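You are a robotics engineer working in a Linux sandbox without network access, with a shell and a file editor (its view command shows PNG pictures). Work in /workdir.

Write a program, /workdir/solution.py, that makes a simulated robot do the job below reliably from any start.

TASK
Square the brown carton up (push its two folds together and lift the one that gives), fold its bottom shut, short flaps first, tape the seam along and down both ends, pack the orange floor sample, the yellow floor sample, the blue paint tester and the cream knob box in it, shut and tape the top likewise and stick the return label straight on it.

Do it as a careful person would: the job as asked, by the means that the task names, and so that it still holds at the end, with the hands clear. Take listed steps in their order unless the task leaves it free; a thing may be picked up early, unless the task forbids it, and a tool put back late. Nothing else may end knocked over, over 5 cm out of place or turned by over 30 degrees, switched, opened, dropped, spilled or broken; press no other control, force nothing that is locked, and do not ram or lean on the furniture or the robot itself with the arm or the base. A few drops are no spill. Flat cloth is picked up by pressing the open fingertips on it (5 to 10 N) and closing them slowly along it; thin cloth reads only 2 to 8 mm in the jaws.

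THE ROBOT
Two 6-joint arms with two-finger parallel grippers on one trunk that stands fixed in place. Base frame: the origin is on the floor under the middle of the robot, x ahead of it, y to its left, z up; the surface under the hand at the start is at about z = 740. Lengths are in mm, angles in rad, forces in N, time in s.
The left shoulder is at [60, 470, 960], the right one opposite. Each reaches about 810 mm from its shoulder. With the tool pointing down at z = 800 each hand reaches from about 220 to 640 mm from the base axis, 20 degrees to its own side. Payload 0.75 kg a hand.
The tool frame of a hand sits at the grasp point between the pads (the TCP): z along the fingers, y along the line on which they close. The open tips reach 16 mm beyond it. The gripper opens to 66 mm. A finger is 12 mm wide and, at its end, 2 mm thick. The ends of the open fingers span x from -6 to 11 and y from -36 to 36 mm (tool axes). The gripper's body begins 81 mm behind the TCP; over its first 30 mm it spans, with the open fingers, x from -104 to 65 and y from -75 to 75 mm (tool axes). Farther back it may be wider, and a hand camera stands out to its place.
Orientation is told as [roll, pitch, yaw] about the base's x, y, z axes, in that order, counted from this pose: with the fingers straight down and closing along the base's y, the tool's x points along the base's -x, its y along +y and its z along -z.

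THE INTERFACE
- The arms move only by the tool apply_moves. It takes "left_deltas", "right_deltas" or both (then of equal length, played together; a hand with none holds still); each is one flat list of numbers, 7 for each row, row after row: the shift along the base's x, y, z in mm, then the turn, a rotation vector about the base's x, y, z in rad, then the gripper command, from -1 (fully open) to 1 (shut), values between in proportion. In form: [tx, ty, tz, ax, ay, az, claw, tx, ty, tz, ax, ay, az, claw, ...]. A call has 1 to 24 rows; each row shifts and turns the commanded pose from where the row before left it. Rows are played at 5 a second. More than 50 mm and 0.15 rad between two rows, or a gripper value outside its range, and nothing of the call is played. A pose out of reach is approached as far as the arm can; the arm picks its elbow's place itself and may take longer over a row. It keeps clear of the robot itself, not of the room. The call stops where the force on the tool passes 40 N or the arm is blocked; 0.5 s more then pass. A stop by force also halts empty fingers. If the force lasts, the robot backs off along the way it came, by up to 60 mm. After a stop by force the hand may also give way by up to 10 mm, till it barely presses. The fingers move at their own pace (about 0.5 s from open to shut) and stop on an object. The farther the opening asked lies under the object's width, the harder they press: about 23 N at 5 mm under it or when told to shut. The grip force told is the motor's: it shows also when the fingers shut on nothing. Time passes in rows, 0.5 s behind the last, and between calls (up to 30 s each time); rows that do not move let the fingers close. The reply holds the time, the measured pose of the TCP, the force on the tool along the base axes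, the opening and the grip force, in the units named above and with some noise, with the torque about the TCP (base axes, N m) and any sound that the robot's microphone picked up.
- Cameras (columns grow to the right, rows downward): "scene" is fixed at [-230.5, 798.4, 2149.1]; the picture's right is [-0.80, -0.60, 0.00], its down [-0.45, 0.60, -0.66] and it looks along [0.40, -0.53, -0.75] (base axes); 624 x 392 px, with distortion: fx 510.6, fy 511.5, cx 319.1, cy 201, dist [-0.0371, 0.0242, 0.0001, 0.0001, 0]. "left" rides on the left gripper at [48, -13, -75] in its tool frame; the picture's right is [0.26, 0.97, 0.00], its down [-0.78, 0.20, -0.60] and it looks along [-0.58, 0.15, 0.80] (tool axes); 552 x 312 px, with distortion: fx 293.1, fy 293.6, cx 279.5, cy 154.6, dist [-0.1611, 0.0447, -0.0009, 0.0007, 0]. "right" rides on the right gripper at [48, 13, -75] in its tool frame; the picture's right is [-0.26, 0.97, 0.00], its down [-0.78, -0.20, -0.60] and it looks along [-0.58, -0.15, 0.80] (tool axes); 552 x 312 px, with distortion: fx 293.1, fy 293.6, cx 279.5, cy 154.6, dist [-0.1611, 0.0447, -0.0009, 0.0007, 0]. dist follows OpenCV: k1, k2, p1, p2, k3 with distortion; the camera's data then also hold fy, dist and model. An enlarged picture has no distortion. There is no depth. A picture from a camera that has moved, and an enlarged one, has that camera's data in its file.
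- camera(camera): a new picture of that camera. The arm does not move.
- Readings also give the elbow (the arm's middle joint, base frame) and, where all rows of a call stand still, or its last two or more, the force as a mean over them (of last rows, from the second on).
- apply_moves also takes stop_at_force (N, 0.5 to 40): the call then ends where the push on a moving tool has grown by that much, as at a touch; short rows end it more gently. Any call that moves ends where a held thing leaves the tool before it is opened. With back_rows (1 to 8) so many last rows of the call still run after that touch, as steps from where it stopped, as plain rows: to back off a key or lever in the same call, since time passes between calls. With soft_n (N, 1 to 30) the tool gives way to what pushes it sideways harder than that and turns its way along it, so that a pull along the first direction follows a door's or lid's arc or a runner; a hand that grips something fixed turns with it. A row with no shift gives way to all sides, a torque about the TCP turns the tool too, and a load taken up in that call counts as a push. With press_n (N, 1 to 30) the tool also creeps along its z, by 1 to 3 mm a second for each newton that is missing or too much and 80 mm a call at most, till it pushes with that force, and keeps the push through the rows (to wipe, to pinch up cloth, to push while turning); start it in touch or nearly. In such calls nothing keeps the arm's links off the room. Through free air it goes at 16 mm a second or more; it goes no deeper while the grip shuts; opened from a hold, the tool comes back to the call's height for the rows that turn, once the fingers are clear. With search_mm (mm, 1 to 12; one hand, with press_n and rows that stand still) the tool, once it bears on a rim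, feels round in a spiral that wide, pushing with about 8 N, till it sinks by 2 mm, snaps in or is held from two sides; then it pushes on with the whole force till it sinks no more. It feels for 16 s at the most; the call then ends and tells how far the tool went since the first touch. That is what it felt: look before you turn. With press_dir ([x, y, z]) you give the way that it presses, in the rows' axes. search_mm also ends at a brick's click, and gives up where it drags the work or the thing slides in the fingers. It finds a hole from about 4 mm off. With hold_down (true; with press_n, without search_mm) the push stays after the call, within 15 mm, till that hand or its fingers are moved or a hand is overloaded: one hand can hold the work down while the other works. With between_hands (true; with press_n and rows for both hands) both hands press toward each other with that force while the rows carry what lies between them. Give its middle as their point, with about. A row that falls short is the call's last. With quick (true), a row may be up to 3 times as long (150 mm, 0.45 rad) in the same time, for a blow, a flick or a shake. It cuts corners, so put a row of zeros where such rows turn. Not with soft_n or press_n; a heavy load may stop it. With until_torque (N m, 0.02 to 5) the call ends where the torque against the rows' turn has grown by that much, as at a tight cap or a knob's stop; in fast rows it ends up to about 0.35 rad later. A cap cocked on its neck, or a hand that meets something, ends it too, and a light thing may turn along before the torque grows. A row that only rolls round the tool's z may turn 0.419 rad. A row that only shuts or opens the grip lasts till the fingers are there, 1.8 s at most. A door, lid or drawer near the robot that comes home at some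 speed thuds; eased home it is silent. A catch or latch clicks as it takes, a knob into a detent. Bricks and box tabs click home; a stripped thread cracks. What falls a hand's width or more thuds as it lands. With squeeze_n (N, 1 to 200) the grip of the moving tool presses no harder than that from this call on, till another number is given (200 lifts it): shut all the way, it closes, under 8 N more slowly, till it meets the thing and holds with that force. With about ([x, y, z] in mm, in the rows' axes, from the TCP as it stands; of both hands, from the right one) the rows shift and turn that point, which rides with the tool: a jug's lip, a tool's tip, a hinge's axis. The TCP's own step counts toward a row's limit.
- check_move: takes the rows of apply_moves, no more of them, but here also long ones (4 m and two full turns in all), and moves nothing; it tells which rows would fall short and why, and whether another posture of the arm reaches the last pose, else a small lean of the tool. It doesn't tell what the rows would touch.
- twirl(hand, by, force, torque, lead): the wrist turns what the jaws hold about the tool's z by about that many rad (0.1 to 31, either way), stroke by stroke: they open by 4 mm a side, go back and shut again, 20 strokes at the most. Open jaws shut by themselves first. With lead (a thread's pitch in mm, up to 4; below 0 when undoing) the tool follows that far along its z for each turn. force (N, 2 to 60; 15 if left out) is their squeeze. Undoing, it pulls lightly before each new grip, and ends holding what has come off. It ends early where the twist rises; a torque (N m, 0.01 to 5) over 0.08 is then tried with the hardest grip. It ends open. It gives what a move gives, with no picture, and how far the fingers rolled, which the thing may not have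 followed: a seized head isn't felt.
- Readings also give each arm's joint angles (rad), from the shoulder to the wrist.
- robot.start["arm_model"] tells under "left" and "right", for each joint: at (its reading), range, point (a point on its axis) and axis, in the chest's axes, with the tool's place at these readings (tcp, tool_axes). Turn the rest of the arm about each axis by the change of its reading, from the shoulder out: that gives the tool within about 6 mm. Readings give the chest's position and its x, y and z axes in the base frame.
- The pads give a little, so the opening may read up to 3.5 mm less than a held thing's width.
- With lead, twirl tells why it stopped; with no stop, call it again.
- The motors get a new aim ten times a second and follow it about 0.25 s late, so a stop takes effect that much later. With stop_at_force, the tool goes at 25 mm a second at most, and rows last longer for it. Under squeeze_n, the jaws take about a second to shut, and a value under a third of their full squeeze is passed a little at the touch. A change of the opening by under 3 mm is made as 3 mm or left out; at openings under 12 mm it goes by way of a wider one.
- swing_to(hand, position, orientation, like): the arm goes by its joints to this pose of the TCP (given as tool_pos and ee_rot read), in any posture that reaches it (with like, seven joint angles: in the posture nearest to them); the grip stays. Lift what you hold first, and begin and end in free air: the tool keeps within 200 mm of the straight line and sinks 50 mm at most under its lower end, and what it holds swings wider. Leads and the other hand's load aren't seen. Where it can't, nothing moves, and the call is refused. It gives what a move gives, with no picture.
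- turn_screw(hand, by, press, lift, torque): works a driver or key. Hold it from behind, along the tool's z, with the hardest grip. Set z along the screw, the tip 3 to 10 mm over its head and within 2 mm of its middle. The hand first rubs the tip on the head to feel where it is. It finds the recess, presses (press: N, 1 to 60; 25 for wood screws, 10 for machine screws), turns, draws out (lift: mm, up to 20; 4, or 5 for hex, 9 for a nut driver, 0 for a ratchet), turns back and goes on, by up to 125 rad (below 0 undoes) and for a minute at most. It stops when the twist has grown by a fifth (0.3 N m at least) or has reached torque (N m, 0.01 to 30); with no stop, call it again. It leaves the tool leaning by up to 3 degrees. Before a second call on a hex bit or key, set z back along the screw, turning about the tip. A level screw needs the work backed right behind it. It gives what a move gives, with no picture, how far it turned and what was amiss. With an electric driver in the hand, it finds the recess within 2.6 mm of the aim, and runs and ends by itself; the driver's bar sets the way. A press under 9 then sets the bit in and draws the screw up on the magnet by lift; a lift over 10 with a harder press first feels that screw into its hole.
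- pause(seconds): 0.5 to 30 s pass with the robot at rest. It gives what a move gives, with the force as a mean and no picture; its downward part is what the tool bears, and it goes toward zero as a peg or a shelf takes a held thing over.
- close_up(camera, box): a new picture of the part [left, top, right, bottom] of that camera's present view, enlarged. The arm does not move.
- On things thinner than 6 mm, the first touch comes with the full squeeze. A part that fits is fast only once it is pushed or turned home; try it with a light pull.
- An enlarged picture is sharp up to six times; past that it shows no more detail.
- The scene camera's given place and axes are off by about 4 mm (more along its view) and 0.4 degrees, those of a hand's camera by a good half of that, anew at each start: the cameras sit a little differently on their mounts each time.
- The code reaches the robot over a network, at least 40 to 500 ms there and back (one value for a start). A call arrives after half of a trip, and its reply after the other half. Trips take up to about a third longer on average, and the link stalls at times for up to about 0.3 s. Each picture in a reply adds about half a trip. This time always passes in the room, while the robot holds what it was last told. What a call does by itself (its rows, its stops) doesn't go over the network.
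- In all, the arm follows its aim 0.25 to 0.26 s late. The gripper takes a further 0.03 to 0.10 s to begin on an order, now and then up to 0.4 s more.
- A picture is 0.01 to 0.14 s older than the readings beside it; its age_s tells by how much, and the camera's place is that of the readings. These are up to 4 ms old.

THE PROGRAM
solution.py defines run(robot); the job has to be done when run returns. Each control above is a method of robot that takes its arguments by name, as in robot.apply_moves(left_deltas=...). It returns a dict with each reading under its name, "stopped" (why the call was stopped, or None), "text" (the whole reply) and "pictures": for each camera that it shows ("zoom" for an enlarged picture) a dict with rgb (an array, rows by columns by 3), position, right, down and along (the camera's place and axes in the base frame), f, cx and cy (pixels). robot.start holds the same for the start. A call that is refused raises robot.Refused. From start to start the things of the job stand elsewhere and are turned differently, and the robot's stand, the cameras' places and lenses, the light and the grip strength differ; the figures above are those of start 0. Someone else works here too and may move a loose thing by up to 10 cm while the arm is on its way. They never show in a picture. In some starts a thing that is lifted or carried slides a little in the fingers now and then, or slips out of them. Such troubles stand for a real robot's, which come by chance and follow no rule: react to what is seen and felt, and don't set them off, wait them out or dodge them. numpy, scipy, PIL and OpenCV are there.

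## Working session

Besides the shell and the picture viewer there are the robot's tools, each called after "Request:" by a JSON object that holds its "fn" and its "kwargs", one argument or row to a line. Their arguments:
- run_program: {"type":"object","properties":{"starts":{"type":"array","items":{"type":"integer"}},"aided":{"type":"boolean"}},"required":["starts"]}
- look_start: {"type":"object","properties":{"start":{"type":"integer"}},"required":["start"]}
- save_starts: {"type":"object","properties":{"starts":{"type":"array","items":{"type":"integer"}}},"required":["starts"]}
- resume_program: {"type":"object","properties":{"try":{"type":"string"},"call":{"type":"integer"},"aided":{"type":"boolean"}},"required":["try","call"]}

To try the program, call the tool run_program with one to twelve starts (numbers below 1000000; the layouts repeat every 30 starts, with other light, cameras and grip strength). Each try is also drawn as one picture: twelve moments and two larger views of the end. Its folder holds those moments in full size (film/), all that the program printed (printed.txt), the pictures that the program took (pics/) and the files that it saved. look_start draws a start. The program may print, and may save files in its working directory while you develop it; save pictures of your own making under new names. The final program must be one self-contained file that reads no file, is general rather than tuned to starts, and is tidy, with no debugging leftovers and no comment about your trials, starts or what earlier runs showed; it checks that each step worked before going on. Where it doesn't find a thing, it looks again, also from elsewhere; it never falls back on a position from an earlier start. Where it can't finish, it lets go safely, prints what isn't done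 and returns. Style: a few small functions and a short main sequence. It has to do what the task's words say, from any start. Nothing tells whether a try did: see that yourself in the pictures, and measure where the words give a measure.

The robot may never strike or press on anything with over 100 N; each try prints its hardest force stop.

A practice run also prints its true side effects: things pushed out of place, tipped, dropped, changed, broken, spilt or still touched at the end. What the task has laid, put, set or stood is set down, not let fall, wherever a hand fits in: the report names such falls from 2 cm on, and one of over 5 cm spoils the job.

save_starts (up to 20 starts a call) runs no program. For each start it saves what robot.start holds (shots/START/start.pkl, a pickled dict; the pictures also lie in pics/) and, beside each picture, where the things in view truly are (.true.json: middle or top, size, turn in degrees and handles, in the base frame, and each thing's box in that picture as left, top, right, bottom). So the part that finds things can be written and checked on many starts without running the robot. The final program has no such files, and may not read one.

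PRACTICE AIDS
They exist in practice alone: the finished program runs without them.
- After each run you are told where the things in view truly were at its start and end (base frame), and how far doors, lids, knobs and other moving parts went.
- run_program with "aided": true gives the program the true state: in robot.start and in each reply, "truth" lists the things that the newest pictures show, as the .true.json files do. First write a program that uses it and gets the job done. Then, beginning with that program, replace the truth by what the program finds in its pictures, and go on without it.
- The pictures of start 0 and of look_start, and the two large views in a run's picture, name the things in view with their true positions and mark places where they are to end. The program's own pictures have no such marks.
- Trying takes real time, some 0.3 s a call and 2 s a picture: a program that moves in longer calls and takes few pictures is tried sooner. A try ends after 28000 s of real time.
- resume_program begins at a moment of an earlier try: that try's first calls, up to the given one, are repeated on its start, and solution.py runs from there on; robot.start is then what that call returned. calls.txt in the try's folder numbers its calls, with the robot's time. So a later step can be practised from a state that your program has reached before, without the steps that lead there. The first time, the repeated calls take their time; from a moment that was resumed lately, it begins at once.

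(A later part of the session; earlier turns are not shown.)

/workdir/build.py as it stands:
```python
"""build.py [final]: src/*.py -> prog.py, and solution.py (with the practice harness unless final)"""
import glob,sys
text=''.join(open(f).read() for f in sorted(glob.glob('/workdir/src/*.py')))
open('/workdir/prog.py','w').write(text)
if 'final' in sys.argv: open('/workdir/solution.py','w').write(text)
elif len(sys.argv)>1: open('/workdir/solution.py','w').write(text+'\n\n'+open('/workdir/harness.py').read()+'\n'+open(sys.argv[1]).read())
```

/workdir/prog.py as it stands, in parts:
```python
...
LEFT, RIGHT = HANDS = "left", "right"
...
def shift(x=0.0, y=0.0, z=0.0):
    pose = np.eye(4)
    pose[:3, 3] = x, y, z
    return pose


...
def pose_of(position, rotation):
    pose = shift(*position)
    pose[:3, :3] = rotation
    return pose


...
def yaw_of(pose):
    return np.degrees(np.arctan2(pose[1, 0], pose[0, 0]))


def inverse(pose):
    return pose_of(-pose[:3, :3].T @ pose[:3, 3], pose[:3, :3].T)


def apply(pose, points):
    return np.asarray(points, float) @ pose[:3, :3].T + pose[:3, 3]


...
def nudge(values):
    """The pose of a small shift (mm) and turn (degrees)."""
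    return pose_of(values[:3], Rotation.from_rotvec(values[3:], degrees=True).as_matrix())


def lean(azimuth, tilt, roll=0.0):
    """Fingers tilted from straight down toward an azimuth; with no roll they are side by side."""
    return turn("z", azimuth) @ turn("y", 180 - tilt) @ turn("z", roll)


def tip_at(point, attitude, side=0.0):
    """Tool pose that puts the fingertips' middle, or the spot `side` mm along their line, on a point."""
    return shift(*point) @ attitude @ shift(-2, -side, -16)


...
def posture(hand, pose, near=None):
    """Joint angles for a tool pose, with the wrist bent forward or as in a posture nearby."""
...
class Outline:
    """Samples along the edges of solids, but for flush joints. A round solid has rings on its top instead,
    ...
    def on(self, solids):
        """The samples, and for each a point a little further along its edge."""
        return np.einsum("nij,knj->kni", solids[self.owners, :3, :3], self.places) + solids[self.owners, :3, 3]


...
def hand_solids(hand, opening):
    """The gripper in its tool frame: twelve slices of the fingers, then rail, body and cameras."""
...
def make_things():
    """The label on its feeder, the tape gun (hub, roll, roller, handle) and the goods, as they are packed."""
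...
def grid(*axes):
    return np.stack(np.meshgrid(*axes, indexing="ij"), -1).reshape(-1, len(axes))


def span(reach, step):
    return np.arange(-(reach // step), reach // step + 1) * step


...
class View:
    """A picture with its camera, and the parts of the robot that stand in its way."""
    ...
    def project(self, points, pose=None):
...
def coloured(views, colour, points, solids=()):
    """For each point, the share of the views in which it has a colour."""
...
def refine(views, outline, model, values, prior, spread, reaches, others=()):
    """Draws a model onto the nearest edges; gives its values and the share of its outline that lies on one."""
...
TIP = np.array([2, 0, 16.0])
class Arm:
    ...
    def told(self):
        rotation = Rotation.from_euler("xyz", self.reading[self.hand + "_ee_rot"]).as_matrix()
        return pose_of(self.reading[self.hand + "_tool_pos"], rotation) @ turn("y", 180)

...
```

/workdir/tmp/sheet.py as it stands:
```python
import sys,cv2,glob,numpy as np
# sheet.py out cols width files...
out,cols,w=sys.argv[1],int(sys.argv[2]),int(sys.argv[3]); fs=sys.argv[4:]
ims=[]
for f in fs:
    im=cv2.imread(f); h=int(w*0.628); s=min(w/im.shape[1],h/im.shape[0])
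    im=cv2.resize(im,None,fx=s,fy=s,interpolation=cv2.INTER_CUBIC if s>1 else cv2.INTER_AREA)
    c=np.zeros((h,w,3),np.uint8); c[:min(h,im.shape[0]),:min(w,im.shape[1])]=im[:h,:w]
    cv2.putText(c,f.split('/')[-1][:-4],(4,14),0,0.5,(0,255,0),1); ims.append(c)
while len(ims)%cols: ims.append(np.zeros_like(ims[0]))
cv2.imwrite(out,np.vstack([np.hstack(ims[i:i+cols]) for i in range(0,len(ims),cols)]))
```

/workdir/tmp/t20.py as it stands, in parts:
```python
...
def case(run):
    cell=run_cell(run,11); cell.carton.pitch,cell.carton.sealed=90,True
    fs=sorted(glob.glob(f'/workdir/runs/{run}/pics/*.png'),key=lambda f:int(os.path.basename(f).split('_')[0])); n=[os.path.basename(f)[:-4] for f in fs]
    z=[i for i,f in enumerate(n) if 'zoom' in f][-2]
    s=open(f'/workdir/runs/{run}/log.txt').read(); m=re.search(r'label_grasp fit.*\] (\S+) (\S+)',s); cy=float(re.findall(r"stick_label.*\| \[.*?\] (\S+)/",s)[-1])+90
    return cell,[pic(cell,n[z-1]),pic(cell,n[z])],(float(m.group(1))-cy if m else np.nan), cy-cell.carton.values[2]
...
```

```bash
cd /workdir; cat src/3_sight.py; cat src/2_solids.py; cat tmp/go.sh; cat tmp/bad.sh
```

```text
# ---------------------------------------------------------------- pictures

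def grid(*axes):
    return np.stack(np.meshgrid(*axes, indexing="ij"), -1).reshape(-1, len(axes))


def span(reach, step):
    return np.arange(-(reach // step), reach // step + 1) * step


def normals_of(pixels):
    tangent = pixels[1] - pixels[0]
    return tangent[..., ::-1] * [1, -1] / (np.linalg.norm(tangent, axis=-1, keepdims=True) + 1e-9)


def contrast(slopes, normals):
    """How clearly an edge with these normals shows in the colour slopes."""
    across = ((slopes[..., :3] * normals[..., :1] + slopes[..., 3:] * normals[..., 1:])**2).sum(-1)
    return np.maximum(np.sqrt(across) - 1.5 * np.sqrt(np.abs((slopes**2).sum(-1) - across)), 0)


class View:
    """A picture with its camera, and the parts of the robot that stand in its way."""

    def __init__(self, picture):
        axes = np.column_stack([picture["right"], picture["down"], picture["along"]])
        self.pose = self.told = pose_of(picture["position"], Rotation.from_matrix(axes).as_matrix())
        self.rgb, self.blockers = np.array(picture["rgb"]), np.zeros((0, 4, 4))
        self.focus = np.array([picture["f"], picture.get("fy", picture["f"])])
        self.centre = np.array([picture["cx"], picture["cy"]])
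        self.bend = picture.get("dist", np.zeros(5))
        self.size = np.array(self.rgb.shape[1::-1])
        tone = cv2.GaussianBlur(np.log(self.rgb.astype(np.float32) + 25), (0, 0), 0.7)
        self.slopes = np.dstack([cv2.Sobel(tone, -1, 1, 0), cv2.Sobel(tone, -1, 0, 1)]) / 8

    def project(self, points, pose=None):
        local = apply(inverse(self.pose if pose is None else pose), points)
        depth = np.maximum(local[..., 2], 1)
        x, y = np.clip(local[..., 0] / depth, -3, 3), np.clip(local[..., 1] / depth, -3, 3)
        k1, k2, p1, p2, k3 = self.bend
        r = x * x + y * y
        return self.centre + self.focus * np.stack([x * k + 2 * p1 * x * y + p2 * (r + 2 * x * x),
                                                    y * k + 2 * p2 * x * y + p1 * (r + 2 * y * y)], -1)

    def scale(self, point):
        """Pixels to the millimetre."""
        return self.focus[0] / np.linalg.norm(point - self.pose[:3, 3])

    def frames(self, pixels):
        return ((pixels > 3) & (pixels < self.size - 4)).all(-1)

    def shows(self, points, solids=()):
        seen = self.frames(self.project(points))
        for obstacles, margin in ((self.pose @ self.blockers, 2.0), (solids, -0.2)):
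            if len(obstacles) and seen.any():
                seen[seen] = ~hidden(points[seen], self.pose[:3, 3], obstacles, margin)
        return seen

    def at(self, image, pixels):
        columns, rows = np.moveaxis(np.clip(np.rint(pixels), 0, self.size - 1).astype(int), -1, 0)
        return image[rows, columns]

    def edges(self, slack):
        """For eight directions, how surely an edge runs within some pixels: from 0 to 1."""
        strength = [contrast(self.slopes, np.float32(sincos(90 - 22.5 * k))) for k in range(8)]
        wide = cv2.dilate(np.dstack(strength), np.ones((2 * int(slack) + 1,) * 2, np.uint8))
        wide = cv2.GaussianBlur(wide, (0, 0), 0.5 + slack / 3)
        return wide / (wide + 0.04)

    def support(self, edges, pixels):
        """How much better than chance rows of projected samples lie on edges."""
        normals = normals_of(pixels)
        bins = np.rint(np.arctan2(normals[..., 1], normals[..., 0]) * 8 / np.pi).astype(int) % 8
        columns, rows = np.moveaxis(np.clip(np.rint(pixels[0]), 0, self.size - 1).astype(int), -1, 0)
        return ((edges[rows, columns, bins] - 0.2) * self.frames(pixels[0])).sum(-1)

    def match(self, points, solids, reach):
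        """The samples in sight, their normals, the nearest clear edge point along each, and its weight."""
        seen = self.shows(points[0], solids)
        pixels = self.project(points[:, seen])
        normals, steps = normals_of(pixels), span(reach + 1, 0.5)
        if not seen.any():
            return seen, normals, pixels[0], np.zeros(0)
        line = pixels[0][:, None] + steps[:, None] * normals[:, None]
        lines = np.float32([line + k * normals[:, None, ::-1] * [1, -1] for k in (-1.5, 0, 1.5)])
        profile = sum(contrast(cv2.remap(self.slopes, one, None, cv2.INTER_LINEAR), normals[:, None]) for one in lines) / 3
        before, here, after = profile[:, :-2], profile[:, 1:-1], profile[:, 2:]
        clear = here / (here + 0.06) * (here >= before) * (here > after) * (here > 0.012)
        best = np.arange(len(line)), (clear * np.exp(-(steps[1:-1] / reach)**2)).argmax(1)
        peak = (after - before) / (2 * (2 * here - before - after) + 1e-6)
        offset = steps[1:-1][best[1]] + 0.5 * np.clip(peak[best], -1, 1)
        return seen, normals, pixels[0] + offset[:, None] * normals, clear[best]

    def tints(self, points):
        """Redness, yellowness and brightness at points, each against the table's; NaN where it is black."""
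        image = cv2.GaussianBlur(self.rgb.astype(np.float32), (0, 0), 0.8) + 8
        pixels = self.project(grid(range(300, 760, 10), range(-600, 400, 10), [TABLE]))
        wood = self.at(image, pixels[self.frames(pixels)])
        wood = wood[(wood[:, 0] > 1.25 * wood[:, 2]) & (wood[:, 0] > 58)]
        pixels = self.project(points)
        logs = np.log(self.at(image, pixels) / (np.median(wood, 0) if len(wood) > 30 else [172, 129, 90]))
        logs[~self.frames(pixels) | (logs.max(-1) < -1)] = np.nan
        red, green, blue = np.moveaxis(logs, -1, 0)
        return red - green, green - blue, green


COLOURS = {"white": lambda red, yellow, light: (abs(red + 0.28) < 0.14) & (yellow < -0.13) & (light > 0.15),
           "red": lambda red, yellow, light: (red > 0.45) & (yellow < 0.12),
           "blue": lambda red, yellow, light: red < -0.43,
           "yellow": lambda red, yellow, light: (yellow > 0.18) & (red < 0.03),
           "orange": lambda red, yellow, light: (red + 0.3 * np.maximum(light, 0) > 0.13) & (yellow > -0.1)}


def coloured(views, colour, points, solids=()):
    """For each point, the share of the views in which it has a colour."""
    votes, voters = 0.0, 0.3
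    for view in views:
        tints = view.tints(points)
        seen = np.isfinite(tints[0])
        if len(solids):
            seen &= ~hidden(points, view.pose[:3, 3], solids, 4.0)
        votes, voters = votes + (seen & COLOURS[colour](*tints)), voters + seen
    return votes / voters


# ---------------------------------------------------------------- fitting things to pictures

def solve(views, matches, outline, model, values, prior, spread, tolerance):
    """One robust Gauss-Newton step; the model gives the cameras' poses and the solids for its values."""
    def misfit(trial):
        poses, solids = model(trial)
        points = outline.on(solids)[0]
        return np.concatenate([((view.project(points[seen], pose) - targets) * normals).sum(1)
                               for view, pose, (seen, normals, targets, _) in zip(views, poses, matches)])

    errors, ways = misfit(values), np.diag(spread)[spread > 0]
    slopes = np.array([(misfit(values + 1e-3 * way) - errors) / 1e-3 for way in ways])
    weighted = slopes * np.concatenate([match[3] for match in matches]) / (1 + (errors / tolerance)**2)
    pull = (values - prior)[spread > 0] / spread[spread > 0]
    return values - np.linalg.solve(weighted @ slopes.T + np.eye(len(ways)), weighted @ errors + pull) @ ways


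def refine(views, outline, model, values, prior, spread, reaches, others=()):
    """Draws a model onto the nearest edges; gives its values and the share of its outline that lies on one."""
    for reach in reaches:
        poses, solids = model(values)
        for view, pose in zip(views, poses):
            view.pose = pose
        matches = [view.match(outline.on(solids), np.array([*solids, *others]), reach) for view in views]
        values = solve(views, matches, outline, model, values, prior, np.array(spread, float), reach / 3)
    weights = np.concatenate([match[3] for match in matches])
    return values, (weights > 0).sum() / (len(weights) + 5)


def sweep(views, thing, outline, reach, yaws, step, others):
    """The values, on a grid of places and yaws, at which a thing's outline fits the views best."""
    moves = grid(span(reach, step), span(reach, step), [0])
    edges = [view.edges(0.6 * step * view.scale(thing.pose()[:3, 3])) for view in views]
    best = -np.inf, thing.values
    for yaw in yaws:
        values = np.r_[thing.values[:2], thing.values[2] + yaw, thing.values[3:]]
        solids, scores = thing.solids(values), 0
        points = outline.on(solids)
        for view, edge in zip(views, edges):
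            seen = points[:, None, view.shows(points[0], np.array([*solids, *others]))]
            scores += view.support(edge, view.project(seen + (moves @ thing.base[:3, :3].T)[:, None]))
        values[:2] += moves[scores.argmax(), :2]
        best = max(best, (scores.max(), values), key=lambda entry: entry[0])
    return best[1]


def best_of(views, thing, outline, trials, others):
    """Of some values for a thing, those with which its outline fits the views best."""
    edges = [view.edges(2 * view.scale(thing.pose()[:3, 3])) for view in views]

    def score(values):
        solids = thing.solids(values)
        points = outline.on(solids)
        return sum(view.support(edge, view.project(points[:, view.shows(points[0], np.array([*solids, *others]))]))
                   for view, edge in zip(views, edges))

    return max(trials, key=score)


def locate(views, thing, reach, turning, joints=None, others=(), step=5):
    """Fits a thing, with these ranges of its joints, to the views, and tells how well it fits (0 to 1)."""
    joints = joints or {}
    size = np.linalg.norm(corners(thing.solids()) - thing.pose()[:3, 3], axis=1).max()
    pace = 1.4 * np.degrees(step / size)
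    for _ in range(2 if joints else 1):
        outline = Outline(thing.solids(), size / 9, thing.rounds)
        thing.values = sweep(views, thing, outline, reach, span(turning, pace), step, others)
        for k, (low, high) in joints.items():
            trials = [np.r_[thing.values[:k], angle, thing.values[k + 1:]] for angle in range(low, high + 1, 3)]
            thing.values = best_of(views, thing, outline, trials, others)
    thing.values = sweep(views, thing, outline, 1.5 * step, span(min(turning, pace), pace / 2), step / 3, others)
    spread = [10, 10, 10 if turning else 0] + [10 * (k in joints) for k in range(3, len(thing.values))]
    poses, outline = [view.pose for view in views], Outline(thing.solids(), size / 25, thing.rounds)
    thing.values, fit = refine(views, outline, lambda values: (poses, thing.solids(values)), thing.values,
                               thing.values, spread, (step + 1, 4, 3, 2, 1.5), others)
    return fit


def align(view, solids):
    """Turns and shifts a camera of unsure pose until it sees solids where they are."""
    outline, edges, start = Outline(solids, 8), view.edges(1), view.pose
    points = outline.on(solids)[:, ::2]
    points, moves = points[:, view.shows(points[0], solids)], grid(span(36, 2), span(36, 2))
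    scores = {roll: view.support(edges, view.project(points, start @ turn("z", roll))[:, None] + moves[:, None])
              for roll in span(6, 2)}
    roll = max(scores, key=lambda angle: scores[angle].max())
    right, down = np.degrees(moves[scores[roll].argmax()] / view.focus)
    return refine([view], outline, lambda values: ([start @ nudge(values)], solids), np.array([0, 0, 0, down, -right, roll]),
                  np.zeros(6), [12, 12, 12, 4, 4, 4], (8, 6, 5, 4, 3, 2, 1.5))[1]


# ---------------------------------------------------------------- solids: boxes, each a pose scaled to the unit cube

def block(low, high):
    low, high = np.array(low, float), np.array(high, float)
    return shift(*(low + high) / 2) @ np.diag([*np.abs(high - low) / 2, 1])


def upright(x, y, length, width, low, high):
    return block([x - length / 2, y - width / 2, low], [x + length / 2, y + width / 2, high])


def halves(solids):
    return np.linalg.norm(solids[:, :3, :3], axis=1)


def corners(solids):
    signs = np.array([[x, y, z, 1] for x in (-1, 1) for y in (-1, 1) for z in (-1, 1)])
    return (signs @ solids.transpose(0, 2, 1))[..., :3].reshape(-1, 3)


def gaps(points, solids):
    """The distance of each point from each solid; below zero inside."""
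    half = halves(solids)[:, None]
    outside = np.abs((points - solids[:, None, :3, 3]) @ (solids[:, :3, :3] / half)) - half
    return np.linalg.norm(np.maximum(outside, 0), axis=2) + np.minimum(outside.max(2), 0)


def hidden(points, eye, solids, margin):
    """Which points the solids, grown by a margin, hide from an eye."""
    inverses = np.linalg.inv(solids)
    half = 1 + margin / halves(solids)[:, None]
    start = (inverses[:, :3, :3] @ eye + inverses[:, :3, 3])[:, None]
    ray = (points - eye) @ inverses[:, :3, :3].transpose(0, 2, 1) + 1e-9
    one, other = (-half - start) / ray, (half - start) / ray
    enter, leave = np.minimum(one, other).max(2), np.maximum(one, other).min(2)
    return ((enter < leave) & (enter > 0) & (enter < 1 - 1.5 / np.linalg.norm(points - eye, axis=1))).any(0)


class Outline:
    """Samples along the edges of solids, but for flush joints. A round solid has rings on its top instead,
    for which `rounds` gives the shares of its width."""

    def __init__(self, solids, spacing, rounds=()):
        owners, places = [], []
        for number, half in enumerate(halves(solids)):
            if number in rounds:
                count = int(np.pi * half[0] / spacing) * 2
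                pairs = [[[*np.multiply(share, sincos(360 * k / count + ahead)), 1] for ahead in (0, 2)]
                         for share in rounds[number] for k in range(count)]
            else:
                pairs = [[np.roll([along + ahead / half[axis], a, b], axis) for ahead in (0, 1)]
                         for axis in np.flatnonzero(half > 5) for a in (-1, 1) for b in (-1, 1)
                         for along in np.linspace(-1, 1, 2 * max(2, int(2 * half[axis] / spacing)) + 1)[1::2]]
            owners += [number] * len(pairs)
            places += pairs
        self.owners, self.places = np.array(owners), np.array(places).transpose(1, 0, 2)
        keep = (gaps(self.on(solids)[0], solids) < 0.4).sum(0) == 1
        self.owners, self.places = self.owners[keep], self.places[:, keep]

    def on(self, solids):
        """The samples, and for each a point a little further along its edge."""
        return np.einsum("nij,knj->kni", solids[self.owners, :3, :3], self.places) + solids[self.owners, :3, 3]


def samples(solids, spacing):
    return Outline(solids, spacing).on(solids)[0]


def apart(solids, others):
    return gaps(samples(solids, 12), others).min()


def hand_solids(hand, opening):
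    """The gripper in its tool frame: twelve slices of the fingers, then rail, body and cameras."""
    solids = []
    for front, back in ((16, 8), (8, -4), (-4, -20), (-20, -38), (-38, -55), (-55, -81)):
        flare = min((16 - (front + back) / 2) / 71, 1)
        solids += [block([-4 - 18 * flare, side * opening / 2, front],
                         [8 + 19 * flare, side * (opening / 2 + 2 + 26 * flare), back]) for side in (1, -1)]
    return np.array(solids + [upright(-5, 0, 60, 150, -105, -81), upright(0, 0, 70, 70, -215, -105),
                              upright(-85, 0, 46, 44, -140, -83), upright(-50, 0, 40, 44, -140, -115),
                              upright(50, -13 * SIDE[hand], 30, 28, -92, -62)])


def arm_solids(hand, q, gripper):
    upper, fore, tool = links(hand, q)
    return np.array([*tool @ gripper, fore @ upright(0, 0, 56, 56, 0, FOREARM),
                     upper @ upright(0, 0, 70, 70, 0, UPPER_ARM)])


FURNITURE = np.array([block([250, -900, 700], [950, 600, TABLE]), block([-200, -700, 500], [175, 700, 822])])
BENCH = block([260, -560, TABLE], [790, 400, TABLE + 75])


# ---------------------------------------------------------------- the things

class Thing:
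    """Boxes that follow from a few values: x, y and yaw on a base, then the angles of any joints."""

    def __init__(self, name, boxes=(), rounds=(), colour=None, turning=90, weight=0.8, values=(0, 0, 0)):
        self.name, self.boxes, self.rounds, self.colour, self.turning = name, np.array(boxes), rounds, colour, turning
        self.weight, self.values, self.base = weight, np.array(values, float), shift(z=TABLE)

    def shape(self, joints):
        return self.boxes

    def pose(self, values=None):
        x, y, yaw = (self.values if values is None else values)[:3]
        return self.base @ shift(x, y) @ turn("z", yaw)

    def solids(self, values=None):
        return self.pose(values) @ self.shape((self.values if values is None else values)[3:])


class Carton(Thing):
    """The carton: x runs across the seam, y along it. Lying, its open end faces -x; standing, upward.

    Its joints are the angle between its walls, then the near, right, far and left flap of that end.
    """

    def __init__(self):
        super().__init__("carton", values=(0, 0, 0, 2, 0, 0, 0, 0))
        self.pitch, self.sealed = 0, False

    def shape(self, joints):
        wall, *flaps = joints
        sin, cos = sincos(wall)
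        solids, corner = [], turn("y", self.pitch) @ turn("z", -90) @ shift(-110 - 80 * cos, 0, -80 * sin)
        for k, flap in enumerate(flaps):
            length, hinge, bend = (160, 47, 180 - wall) if k % 2 else (220, 50.5, wall)
            solids += [corner @ block([0, -hinge, -3], [length, hinge, 0])]
            solids += [corner @ shift(y=end * hinge) @ turn("x", end * angle)
                       @ block([3, 0, -3], [length - 3, end * 80, 0]) for end, angle in ((-1, flap), (1, 90 * self.sealed))]
            corner = corner @ shift(length) @ turn("y", -bend)
        return shift(z=self.height(wall)) @ np.array(solids)

    def covers(self, points):
        """Whether it lies flat under these points."""
        return self.values[3] < 10 and (np.abs(apply(inverse(self.pose()), points)[:, :2]) < [125, 180]).all()

    def height(self, wall=90):
        """Of its middle above the table."""
        return (53.5 if self.sealed else 130.5) if self.pitch else 3 + 80 * sincos(wall)[0]


def make_things():
    """The label on its feeder, the tape gun (hub, roll, roller, handle) and the goods, as they are packed."""
    return [Thing("label", [upright(0, 0, 114, 76, 74.4, 75), upright(30, 0, 110, 117, 0, 72.5)], (), "white", 60),
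            Thing("tape gun", [upright(0, 0, 74.5, 74.5, 50, 55), upright(0, 0, 107, 107, 5, 54),
                               upright(103, -59.5, 23, 23, 3, 55), upright(-124, -27, 130, 18, 10, 46)], {0: [1], 1: [1], 2: [1]}, "red", weight=3),
            Thing("orange sample", [upright(0, 0, 100, 50, 0, 20)], (), "orange"),
            Thing("yellow sample", [upright(0, 0, 120, 48, 0, 20)], (), "yellow"),
            Thing("knob box", [upright(0, 0, 70, 45, 0, 38)], (), "white"),
            Thing("paint tester", [upright(0, 0, 54, 54, 0, 41)], {0: [0.83, 1]}, "blue", 0)]
#!/bin/bash
# go.sh [run ckpt [last]] : builds solution.py for a resume
cd /workdir; echo -n > tmp/e0.py
[ -n "$1" ] && { d=$(ls -d runs/$1); echo "RESUME='/workdir/$d/ckpt_$2.pkl'" >> tmp/e0.py; grep "== checkpoint $2 " $d/log.txt; }
[ -n "$3" ] && echo "LAST=$3" >> tmp/e0.py
python3 build.py tmp/e0.py
#!/bin/bash
# bad.sh runprefix : only the anomalies of each run
for d in /workdir/runs/$1*; do echo "== $(basename $d)"; grep -E "TROUBLE|STOP|!!|let_go|tape_shows .*\.|label_shows|thud|crack|checkpoint 8|Error|  ~ (left|right)" $d/log.txt | sed -E 's/  */ /g; s/\[ /[/g; s/\.([] ])/\1/g; s/; the commanded pose.*\[/ [/; s/\(the readings are from after the stop\)//; s/out of reach, approached as far as the arm can/OOR/; s/\{.name.*//; '"s/'//g; s/, play:[0-9]+//" | cut -c1-${W:-150} | head -${N:-14}; done
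```

```bash
cd /workdir; for d in runs/112_*; do echo $d $(ls $d/pics | grep png | sort -n | tail -8 | sed 's/.png//' | tr '\n' ' '); done; cat tmp/off.py; cat runs/112_start2006/pics/759_right.json; cat src/1_poses.py | sed -n 1,134p
```

```text
runs/112_start2001 668_right 680_left 682_right 685_right 687_right 697_left 723_left 725_right
runs/112_start2002 835_right 846_left 848_right 851_right 853_right 866_left 891_left 893_right
runs/112_start2003 666_right 678_left 680_right 683_right 687_right 700_left 728_left 730_right
runs/112_start2004 330_right 333_left 338_right 349_left 351_right 355_left 358_right 359_zoom
runs/112_start2005 645_right 656_left 658_right 662_right 665_right 677_left 703_left 705_right
runs/112_start2006 802_left 804_right 806_right 808_right 823_left 825_left 853_left 855_right
runs/112_start2007 654_right 666_left 668_right 671_right 674_right 685_left 711_left 713_right
runs/112_start2008 681_right 692_left 694_right 697_right 700_right 714_left 739_left 741_right
runs/112_start2009 667_right 679_left 681_right 684_right 688_right 701_left 727_left 729_right
runs/112_start2010 661_right 672_left 674_right 677_right 681_right 695_left 720_left 722_right
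runs/112_start2011 634_right 646_left 648_right 651_right 655_right 671_left 697_left 699_right
runs/112_start2012 743_right 755_left 757_right 760_right 763_right 776_left 803_left 805_right
"""offline world from the truth, with a watcher of joint room and clearance"""
from t8 import *
import prog
GUNS={5:(420,-330,-5),14:(502,-318,5),18:(470,-480,0),25:(452,-318,5),27:(560,-370,0),29:(480,-360,0)}
def world(k):
    r=Fake(k); cell=Cell(r); T=truth(k); T.setdefault('red tape gun',{'centre':GUNS.get(k,(0,0,0))[:2],'yaw':GUNS.get(k,(0,0,0))[2]}); T.setdefault('blue paint tester',{'centre':(560,260),'yaw':0})
    cell.things=[cell.carton]+make_things(); cell.label,cell.gun,*cell.goods=cell.things[1:]
    for th in cell.things: th.values[:3]=tv(T,th)
    cell.wall=min(cell.wall,cell.gun.values[1]-180); cell.unexplored=[]; cell.worst={}; cell.but=[cell.carton]
    def watch(rows):
        for a in cell.arms:
            if a.hand not in rows: continue
            q=r.q[a.hand]; o=cell.right if a is cell.left else cell.left; j=np.r_[q-JOINT_LOW,JOINT_HIGH-q,q[2]-CRANK-12,q[4]-4]
            V={'q%d'%[0,1,2,3,4,5,0,1,2,3,4,5,2,4][j.argmin()]:j.min(),'plat':a.clearance([q],cell.fixtures()[:1],r.w[a.hand])[0],'wall':a.clearance([q],cell.fixtures()[1:2],r.w[a.hand])[0],'arm':a.clearance([q],o.solids(r.q[o.hand],r.w[o.hand]),r.w[a.hand])[0]}
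            for th in cell.things:
                if th not in cell.but and th is not a.load: V[th.name[:5]]=a.clearance([q],th.solids(),r.w[a.hand])[0]
            for n,v in V.items(): n=a.hand[0].upper()+n; cell.worst[n]=min(cell.worst.get(n,99),v)
    r.watch=watch; return r,cell
def report(cell,tag,lim=15):
    w={n:round(v) for n,v in cell.worst.items() if v<(0 if n[1]=='q' else lim)}; cell.worst={}
    return ' %s%s'%(tag,str(w).replace("'","").replace(': ','=')) if w else ''
{"position": [526.5, -269.6, 946.7], "right": [0.6057, 0.2096, 0.7676], "down": [0.0787, -0.9757, 0.2044], "along": [0.7918, -0.0634, -0.6075], "f": 293.1, "cx": 279.5, "cy": 154.6, "fy": 293.6, "dist": [-0.1611, 0.0447, -0.0009, 0.0007, 0], "model": "radial", "age_s": 0.052}"""Erects a flat carton, tapes its bottom, packs four things in it, tapes its top and labels it.

Lengths are in mm, angles in degrees, forces in N; a pose is a 4 x 4 matrix.
"""
import re
from contextlib import suppress
from copy import copy
from itertools import islice, product

import cv2
import numpy as np
from scipy.spatial.transform import Rotation

LEFT, RIGHT = HANDS = "left", "right"
SIDE = {LEFT: 1, RIGHT: -1}
TABLE = 740.0
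OPEN = 66.0


class Trouble(Exception):
    """Something did not work."""


# ---------------------------------------------------------------- poses

def shift(x=0.0, y=0.0, z=0.0):
    pose = np.eye(4)
    pose[:3, 3] = x, y, z
    return pose


def turn(axis, degrees):
    i, j = {"x": (1, 2), "y": (2, 0), "z": (0, 1)}[axis]
    c, s = np.cos(np.radians(degrees)), np.sin(np.radians(degrees))
    pose = np.eye(4)
    pose[i, i], pose[i, j], pose[j, i], pose[j, j] = c, -s, s, c
    return pose


def sincos(degrees):
    return np.sin(np.radians(degrees)), np.cos(np.radians(degrees))


def pose_of(position, rotation):
    pose = shift(*position)
    pose[:3, :3] = rotation
    return pose


def on_table(x, y, yaw):
    return shift(x, y, TABLE) @ turn("z", yaw)


def yaw_of(pose):
    return np.degrees(np.arctan2(pose[1, 0], pose[0, 0]))


def inverse(pose):
    return pose_of(-pose[:3, :3].T @ pose[:3, 3], pose[:3, :3].T)


def apply(pose, points):
    return np.asarray(points, float) @ pose[:3, :3].T + pose[:3, 3]


def step_between(a, b):
    """Shift and rotation vector (rad), in the base's axes, that lead from pose a to pose b."""
    return np.r_[b[:3, 3] - a[:3, 3], Rotation.from_matrix(b[:3, :3] @ a[:3, :3].T).as_rotvec()]


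def stepped(pose, step):
    return pose_of(pose[:3, 3] + step[:3], Rotation.from_rotvec(step[3:]).as_matrix() @ pose[:3, :3])


def nudge(values):
    """The pose of a small shift (mm) and turn (degrees)."""
    return pose_of(values[:3], Rotation.from_rotvec(values[3:], degrees=True).as_matrix())


def lean(azimuth, tilt, roll=0.0):
    """Fingers tilted from straight down toward an azimuth; with no roll they are side by side."""
    return turn("z", azimuth) @ turn("y", 180 - tilt) @ turn("z", roll)


def tip_at(point, attitude, side=0.0):
    """Tool pose that puts the fingertips' middle, or the spot `side` mm along their line, on a point."""
    return shift(*point) @ attitude @ shift(-2, -side, -16)


# ---------------------------------------------------------------- kinematics

UPPER_ARM, FOREARM, WRIST, CRANK = 305.85, 300.0, 199.8, 11.22
JOINT_LOW = np.array([-168, -98, 8, -168, -99, -167])
JOINT_HIGH = np.array([168, 64, 172, 168, 120, 167])
FRICTION_LAG = np.array([0.17, 0.55, 0.4, 0.2, 0.22, 0.2])
STIFFNESS = np.array([78, 250, 240, 30, 85, 20]) * 1000


def shoulder(hand):
    return np.array([60, 470 * SIDE[hand], 960.0])


def links(hand, q):
    """Poses of the upper arm, the forearm and the tool at these joint angles."""
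    upper = shift(*shoulder(hand)) @ turn("z", q[0]) @ turn("y", q[1] + CRANK)
    fore = upper @ shift(z=UPPER_ARM) @ turn("y", q[2] - CRANK) @ turn("z", q[3])
    return upper, fore, fore @ shift(z=FOREARM) @ turn("y", q[4]) @ turn("z", q[5]) @ shift(z=WRIST)


def posture(hand, pose, near=None):
    """Joint angles for a tool pose, with the wrist bent forward or as in a posture nearby."""
    w = apply(pose, [0, 0, -WRIST]) - shoulder(hand)
    d = min(np.linalg.norm(w), UPPER_ARM + FOREARM - 1e-6)
    bend = 180 - np.degrees(np.arccos((UPPER_ARM**2 + FOREARM**2 - d * d) / (2 * UPPER_ARM * FOREARM)))
    rise = np.arccos((UPPER_ARM**2 + d * d - FOREARM**2) / (2 * UPPER_ARM * d))
    q0, q1 = np.degrees([np.arctan2(w[1], w[0]), np.arctan2(np.hypot(w[0], w[1]), w[2]) - rise])
    m = (turn("z", q0) @ turn("y", q1 + bend)).T @ pose
    wrist = np.arctan2(m[1, 2], m[0, 2]), np.arccos(np.clip(m[2, 2], -1, 1)), np.arctan2(m[2, 1], -m[2, 0])
    q = np.array([q0, q1 - CRANK, bend + CRANK, *np.degrees(wrist)])
    flipped = np.r_[q[:3], q[3] % 360 - 180, -q[4], q[5] % 360 - 180]
    return q if near is None or np.abs(q - near).sum() <= np.abs(flipped - near).sum() else flipped


def deflection(hand, q, force, point):
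    """Degrees by which the joints' aims must lead for a point of the tool to exert a force."""
    if not np.any(force):
        return np.zeros(6)
    spots = np.array([apply(links(hand, q + np.degrees(1e-4) * way)[2], point) for way in np.eye(7, 6)])
    return np.degrees((spots[:6] - spots[6]) @ force / 1e-4 / STIFFNESS)


def joint_room(q):
    """Degrees to the nearest joint limit; a nearly straight elbow or wrist counts as one."""
    return min((q - JOINT_LOW).min(), (JOINT_HIGH - q).min(), q[2] - CRANK - 12, q[4] - 4)
```

```bash
cd /workdir; python3 build.py >/dev/null; cat > tmp/t30.py <<'EOF'
import sys,glob,json,os
sys.path.insert(0,'/workdir')
from prog import *
np.set_printoptions(precision=1,suppress=True,linewidth=200)
def load(f):
    d=json.load(open(f[:-4]+'.json')); d['rgb']=cv2.imread(f)[...,::-1]; return View(d)
mount=pose_of([48,13,-75],Rotation.from_matrix(np.column_stack([[-0.26,0.97,0],[-0.78,-0.2,-0.6],[-0.58,-0.15,0.8]])).as_matrix())
H={2001:687,2002:853,2003:687,2005:665,2006:759,-2006:808,2007:674,2008:700,2009:688,2010:681,2011:655,2012:763}
ims=[]
for s,n in H.items():
    v=load(f'/workdir/runs/112_start{abs(s)}/pics/{n}_right.png')
    tool=v.told@inverse(mount)
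    v.blockers=inverse(mount)@hand_solids(RIGHT,22)[:12]
    # guess the label pose from the tool pose
    z=tool[:3,2]; best=None
    lab=make_things()[0]
    for az in (0,-8,8,-16,16,-25,25,35):
        for tilt in (68,60,52):
            P=tool@shift(-25,0,20); P=shift(z=-50)@P
            L=P@inverse(tip_at([-46,0,73],lean(az,tilt,90)))
            def model(val): return [v.told],L@nudge(val)@lab.boxes
            if abs(L[2,2])<0.985: continue
            val,fit=refine([v],Outline(lab.boxes,4),model,np.zeros(6),np.zeros(6),[15,15,15,4,4,6],(30,24,16,10,6,4,3,2,1.5))
            sc=fit-0.002*np.abs(val[3:]).sum()
            if best is None or sc>best[0]: best=sc,fit,az,tilt,val,L
    _,fit,az,tilt,val,L=best
    Lt=L@nudge(val); tipL=apply(inverse(Lt)@shift(z=-50)@tool@shift(-25,0,20),TIP)
    print(s,'fit %.2f'%fit,az,tilt,val,'tip in label frame',tipL,'label at',Lt[:3,3],round(yaw_of(Lt)),'q',posture(RIGHT,tool))
    im=v.rgb[...,::-1].copy()
    for p in v.project(Outline(lab.boxes,4).on(Lt@lab.boxes)[0]): cv2.circle(im,(int(p[0]),int(p[1])),0,(0,255,0),-1)
    cv2.imwrite(f'/workdir/tmp/h{s}.png',im)
EOF
timeout 200 python3 tmp/t30.py; python3 tmp/sheet.py tmp/a.png 3 552 tmp/h20*.png tmp/h-2006.png
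```

```text
2001 fit 0.87 8 52 [ 4.3  2.6  1.5  1.  -0.6  0.7] tip in label frame [-49.6  -0.8  72. ] label at [ 680.2 -263.2  742.8] 28 q [ 13.4  27.  102.2  86.6  16.1 -10.8]
2002 fit 0.86 8 52 [-0.7 -0.6  4.8  1.2 -0.8  0.7] tip in label frame [-44.3   2.5  68.8] label at [ 741.8 -322.   744.5] 15 q [11.2 34.1 88.9 52.5 10.7 30.5]
2003 fit 0.91 0 68 [ 2.4  5.7  3.3  1.6 -1.3  1. ] tip in label frame [-46.9  -2.9  70.9] label at [ 665.2 -203.8  743. ] 11 q [  35.    33.5  104.1 -131.5   31.8 -124.3]
2005 fit 0.90 0 68 [ 2.9  7.7  3.9  1.4 -1.1  0.8] tip in label frame [-47.6  -5.3  70.3] label at [ 649.9 -193.8  742.8] -1 q [  42.6   36.9   98.  -107.2   42.4 -136.4]
2006 fit 0.95 35 52 [ 5.7  4.2 -2.5  0.2 -1.7  0.3] tip in label frame [-49.4  -3.7  77. ] label at [ 685.  -257.1  743.9] 8 q [ 12.5  28.  100.   81.9  23.4 -10.5]
-2006 fit 0.94 35 52 [ 7.3  3.7 -2.8  0.3 -1.7  0.3] tip in label frame [-51.1  -3.   77.4] label at [ 684.7 -256.9  744. ] 8 q [ 12.7  27.7 100.5  82.3  23.2 -10.8]
2007 fit 0.89 0 68 [ 0.7  9.5  5.3  1.5 -0.9  1.4] tip in label frame [-45.9  -6.7  68.6] label at [ 551.  -209.8  753.1] 1 q [  51.2   26.4  119.3 -110.6   51.8 -124.2]
2008 fit 0.93 -8 68 [-2.  11.2  6.8  1.2 -1.8  1.3] tip in label frame [-42.1  -8.7  67.7] label at [ 638.9 -242.7  740.8] -2 q [  40.2   35.4  100.2  -99.8   45.9 -137.6]
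2009 fit 0.92 8 68 [ 4.  15.9 -1.7  0.2 -1.8 24.8] tip in label frame [-49.6   6.3  76.3] label at [ 723.5 -265.5  738.5] 4 q [  35.5   45.8   79.4  -91.9   45.3 -157.5]
2010 fit 0.90 0 68 [ 6.7  4.5  3.5  0.7 -0.9  0.8] tip in label frame [-51.6  -2.9  70.4] label at [ 688.2 -337.6  750.3] -6 q [  26.5   31.6  108.7 -126.8   38.7 -122.2]
2011 fit 0.90 -8 68 [ 2.8  5.7 -3.8  1.3 -0.7  0.5] tip in label frame [-48.   -3.6  77.5] label at [ 662.  -309.9  748.5] -4 q [  33.5   32.   107.1 -112.2   46.1 -127.7]
2012 fit 0.93 8 68 [ 7.8 12.   5.3 -0.1 -2.1  9.1] tip in label frame [-52.5  -3.6  69.6] label at [ 662.3 -214.3  731.9] -5 q [  41.5   39.    93.4  -97.9   42.5 -144. ]
```

View /workdir/tmp/a.png

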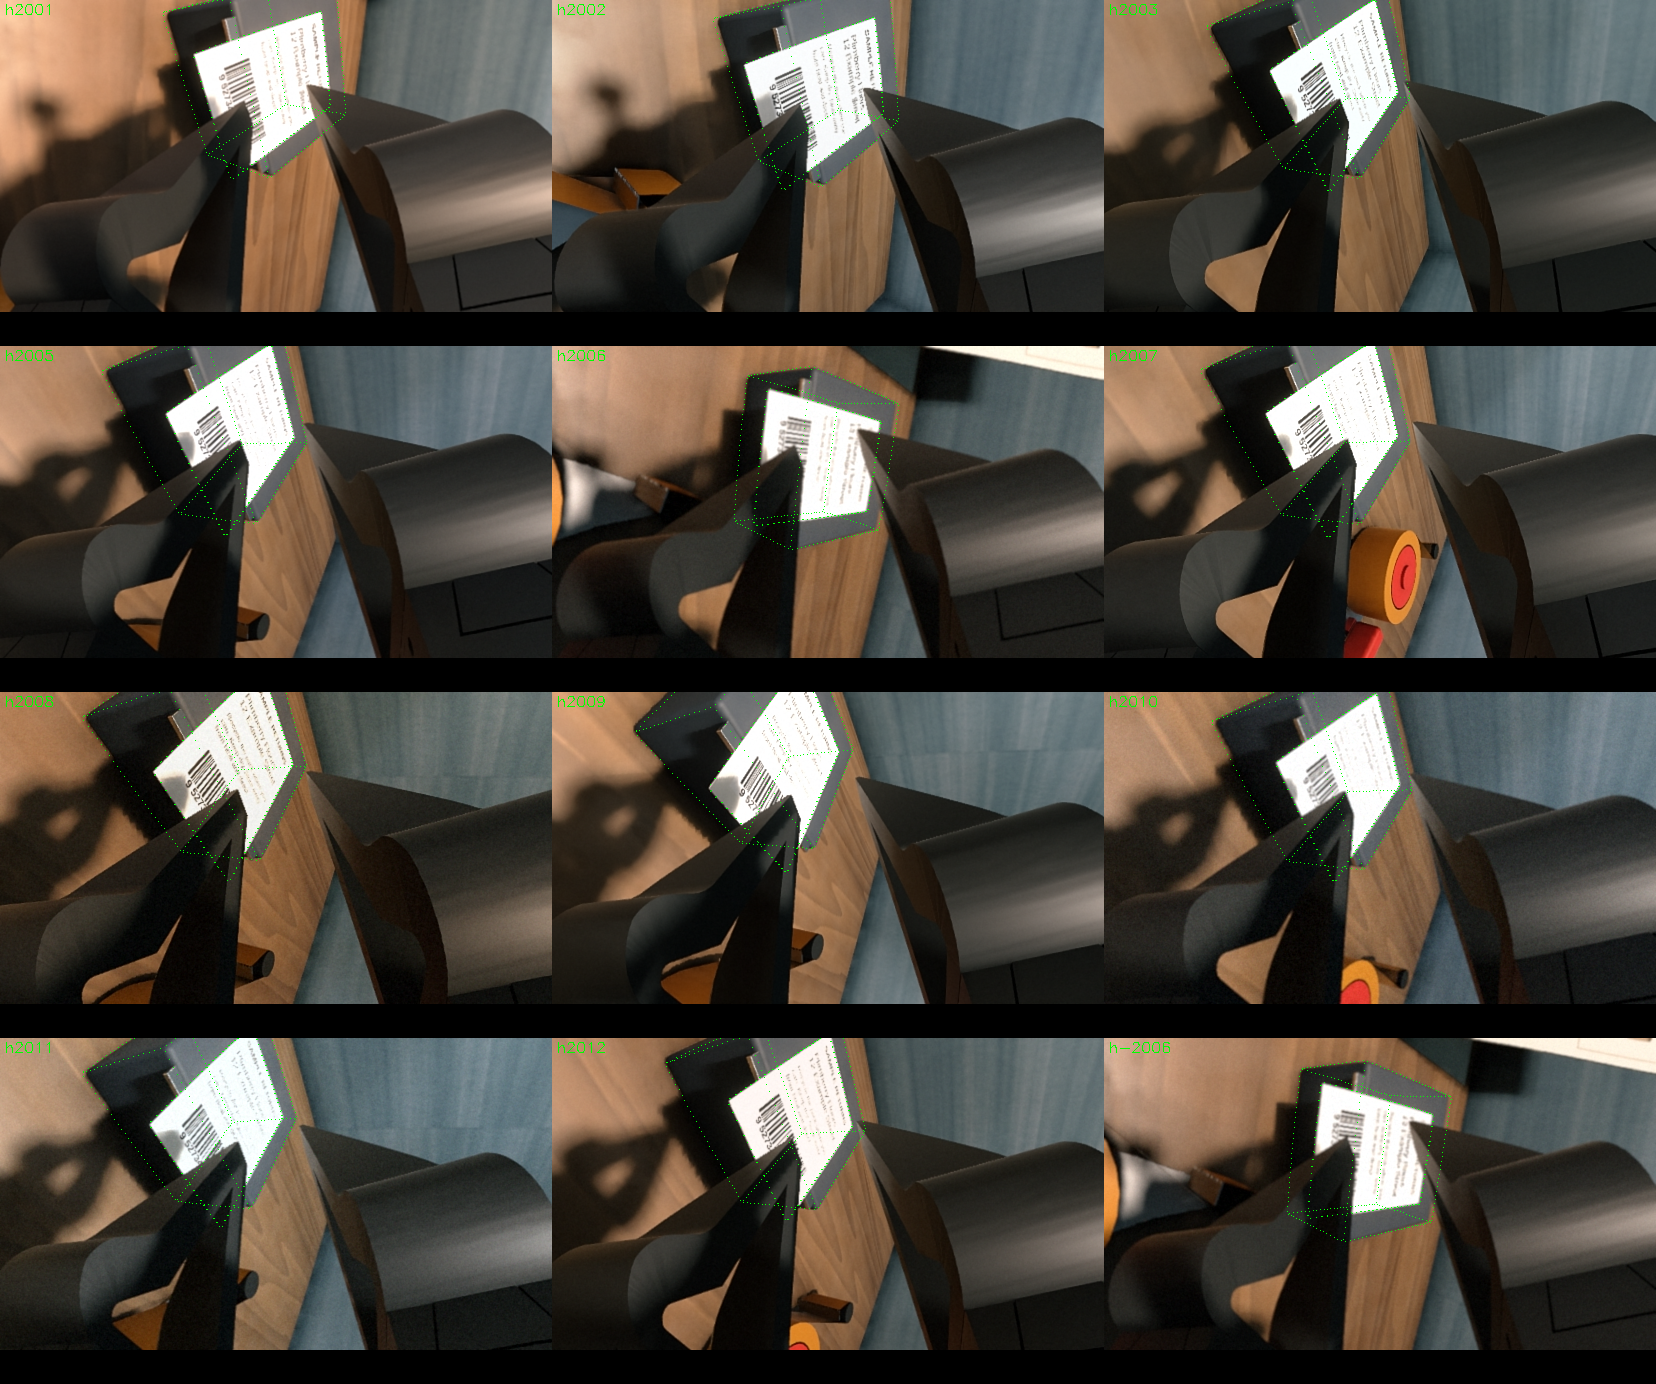

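```bash
cd /workdir; cat > tmp/t31.py <<'EOF'
import sys,glob,json,os
sys.path.insert(0,'/workdir')
from prog import *
np.set_printoptions(precision=2,suppress=True,linewidth=200)
def load(f):
    d=json.load(open(f[:-4]+'.json')); d['rgb']=cv2.imread(f)[...,::-1]; return View(d)
fs=[]
for d in sorted(glob.glob('/workdir/runs/112_*')+glob.glob('/workdir/runs/111_*')+glob.glob('/workdir/runs/110_*')+glob.glob('/workdir/runs/109_*')):
    p=sorted(glob.glob(d+'/pics/*.png'),key=lambda f:int(os.path.basename(f).split('_')[0]))
    if len(p)<100: continue
    k=[os.path.basename(f).split('_')[1][:-4] for f in p[-5:]]
    if k[-3:]!=['left','left','right']: continue
    for f in ([p[-3]] if k[-4]=='right' else p[-4:-2]):
        v=load(f); pts=apply(v.pose,grid(span(30,6),span(30,6),[0])+280*np.array([0,-0.15,0.99]))
        print(d[-14:],os.path.basename(f),'white %.2f'%coloured([v],'white',pts).mean()); fs.append(f)
open('/workdir/tmp/fs.txt','w').write(' '.join(fs[-12:]))
EOF
timeout 200 python3 tmp/t31.py; python3 tmp/sheet.py tmp/a.png 4 400 $(cat tmp/fs.txt); python3 - <<'EOF'
import cv2,glob,numpy as np
ims=[]
for d in sorted(glob.glob('/workdir/runs/112_*')):
    p=sorted(glob.glob(d+'/pics/*.png'),key=lambda f:int(f.split('/')[-1].split('_')[0]))
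    im=cv2.resize(cv2.imread(p[-1]),(400,226)); cv2.putText(im,d[-4:],(4,14),0,0.5,(0,255,0),1); ims.append(im)
cv2.imwrite('/workdir/tmp/b.png',np.vstack([np.hstack(ims[i:i+4]) for i in range(0,12,4)]))
EOF
grep -h -A3 "lay_down" runs/111_*/log.txt | head -30
```

```text
/112_start2001 697_left.png white 0.76
/112_start2002 866_left.png white 0.76
/112_start2003 700_left.png white 0.76
/112_start2005 677_left.png white 0.74
/112_start2006 823_left.png white 0.00
/112_start2006 825_left.png white 0.00
/112_start2007 685_left.png white 0.74
/112_start2008 714_left.png white 0.76
/112_start2009 701_left.png white 0.72
/112_start2010 695_left.png white 0.75
/112_start2011 671_left.png white 0.73
/112_start2012 776_left.png white 0.76
333/753 lay_down   l err[ 0. -2.  2.] w66 r err[ 4. -0. -4.] w66 | [464. -41. 905.] -88.0/180 bbf:90 btf:2 fbf:90 lbf:93 lw:92 rbf:92
337/759 watch_carton fit 0.94 [461. -39.   1.  88.   0.   0.   0.   0.] | [464. -41. 905.] -88.0/180 bbf:90 btf:1 fbf:90 lbf:93 lw:92 rbf:92
352/794 stand_up   l err[-1. -3.  1.] w44 r err[-2.  3. -5.] w44 | [469.  47. 792.] -88.0/90 bbf:90 btf:1 fbf:90 lbf:91 lw:92 rbf:90
356/801 watch_carton fit 0.94 [386.  46.   2.  88.   2.  -2.   1.  -1.] | [469.  47. 792.] -88.0/90 bbf:90 btf:1 fbf:90 lbf:91 lw:92 rbf:90
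--
302/712 lay_down   l err[-0. -2.  4.] w66 r err[ 4. -1. -4.] w66 | [468. -40. 905.] -89.0/180 bbf:90 btf:2 fbf:90 lbf:93 lw:92 rbf:93
306/719 watch_carton fit 0.92 [464. -40.   1.  89.   0.   0.   0.   0.] | [468. -40. 905.] -89.0/180 bbf:90 btf:2 fbf:90 lbf:93 lw:92 rbf:93
320/754 stand_up   l err[-2. -4. -1.] w44 r err[ 0.  1. -7.] w44 | [468.  49. 792.] -88.0/90 bbf:90 btf:1 fbf:90 lbf:91 lw:92 rbf:91
324/762 watch_carton fit 0.96 [382.  49.   2.  88.   1.  -3.   2.  -1.] | [468.  49. 792.] -88.0/90 bbf:90 btf:1 fbf:90 lbf:91 lw:92 rbf:91
--
297/706 lay_down   l err[ 1. -4. -0.] w66 r err[ 3.  0. -2.] w66 | [461. -41. 905.] -88.0/180 bbf:90 btf:2 fbf:90 lbf:94 lw:89 rbf:95
301/712 watch_carton fit 0.94 [462. -41.   2.  90.   0.   0.   0.   0.] | [461. -41. 905.] -88.0/180 bbf:90 btf:1 fbf:90 lbf:94 lw:89 rbf:95
314/745 stand_up   l err[-1. -3. -3.] w44 r err[-3.  4. -9.] w44 | [463.  46. 792.] -90.0/90 bbf:90 btf:1 fbf:90 lbf:93 lw:89 rbf:93 rtf:-1
318/753 watch_carton fit 0.95 [383.  46.   0.  91.   1.  -2.   1.  -1.] | [463.  46. 792.] -90.0/90 bbf:90 btf:1 fbf:90 lbf:93 lw:89 rbf:93 rtf:-1
--
394/956 lay_down   l err[ 1. -1. -2.] w66 r err[ 3. -2. -5.] w66 | [462. -45. 905.] -90.0/180 bbf:91 btf:2 fbf:90 lbf:94 ltf:1 lw:89 rbf:96
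398/962 watch_carton fit 0.95 [464. -41.   1.  91.   0.   0.   0.   0.] | [462. -45. 905.] -90.0/180 bbf:91 btf:1 fbf:90 lbf:94 ltf:1 lw:89 rbf:96
411/999 stand_up   l err[-1. -4. -2.] w44 r err[-2.  1. -9.] w44 | [461.  37. 792.] -91.0/90 bbf:91 btf:1 fbf:90 lbf:93 ltf:-1 lw:89 rbf:93
415/1007 watch_carton fit 0.96 [381.  42.  -0.  91.   2.  -2.   1.  -2.] | [461.  37. 792.] -91.0/90 bbf:90 btf:1 fbf:90 lbf:93 ltf:-1 lw:89 rbf:93
--
387/918 lay_down   l err[ 2. -2. -3.] w66 r err[ 3.  2. -5.] w66 | [464. -46. 905.] -90.0/180 bbf:90 btf:2 fbf:90 lbf:96 ltf:1 lw:91 rbf:93 rtf:1
391/925 watch_carton fit 0.94 [466. -42.   0.  90.   0.   0.   0.   0.] | [464. -46. 905.] -90.0/180 bbf:90 btf:1 fbf:90 lbf:96 ltf:1 lw:91 rbf:93 rtf:1
406/962 stand_up   l err[ 1. -6.  2.] w44 r err[-2.  2. -9.] w44 | [465.  40. 792.] -90.0/90 bbf:90 btf:1 fbf:90 lbf:93 lw:91 rbf:92
410/970 watch_carton fit 0.98 [384.  46.   0.  89.   2.  -3.  -0.  -0.] | [465.  40. 792.] -90.0/90 bbf:90 btf:1 fbf:90 lbf:93 lw:91 rbf:92
--
371/950 lay_down   l err[ 0. -1.  1.] w66 r err[ 2.  0. -5.] w66 | [461. -46. 905.] -89.0/180 bbf:90 btf:2 fbf:90 lbf:94 ltf:1 lw:92 rbf:92
375/957 watch_carton fit 0.96 [462. -39.   1.  88.   0.   0.   0.   0.] | [461. -46. 905.] -89.0/180 bbf:90 btf:1 fbf:90 lbf:94 ltf:1 lw:92 rbf:92
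390/996 stand_up   l err[ 1. -3.  2.] w44 r err[-1.  4. -8.] w44 | [467.  43. 792.] -89.0/90 bbf:90 btf:1 fbf:90 lbf:92 lw:92 rbf:90
394/1005 watch_carton fit 0.95 [385.  48.   2.  88.   2.  -3.  -0.   0.] | [467.  43. 792.] -89.0/90 bbf:90 btf:1 fbf:90 lbf:92 lw:92 rbf:90
--
```

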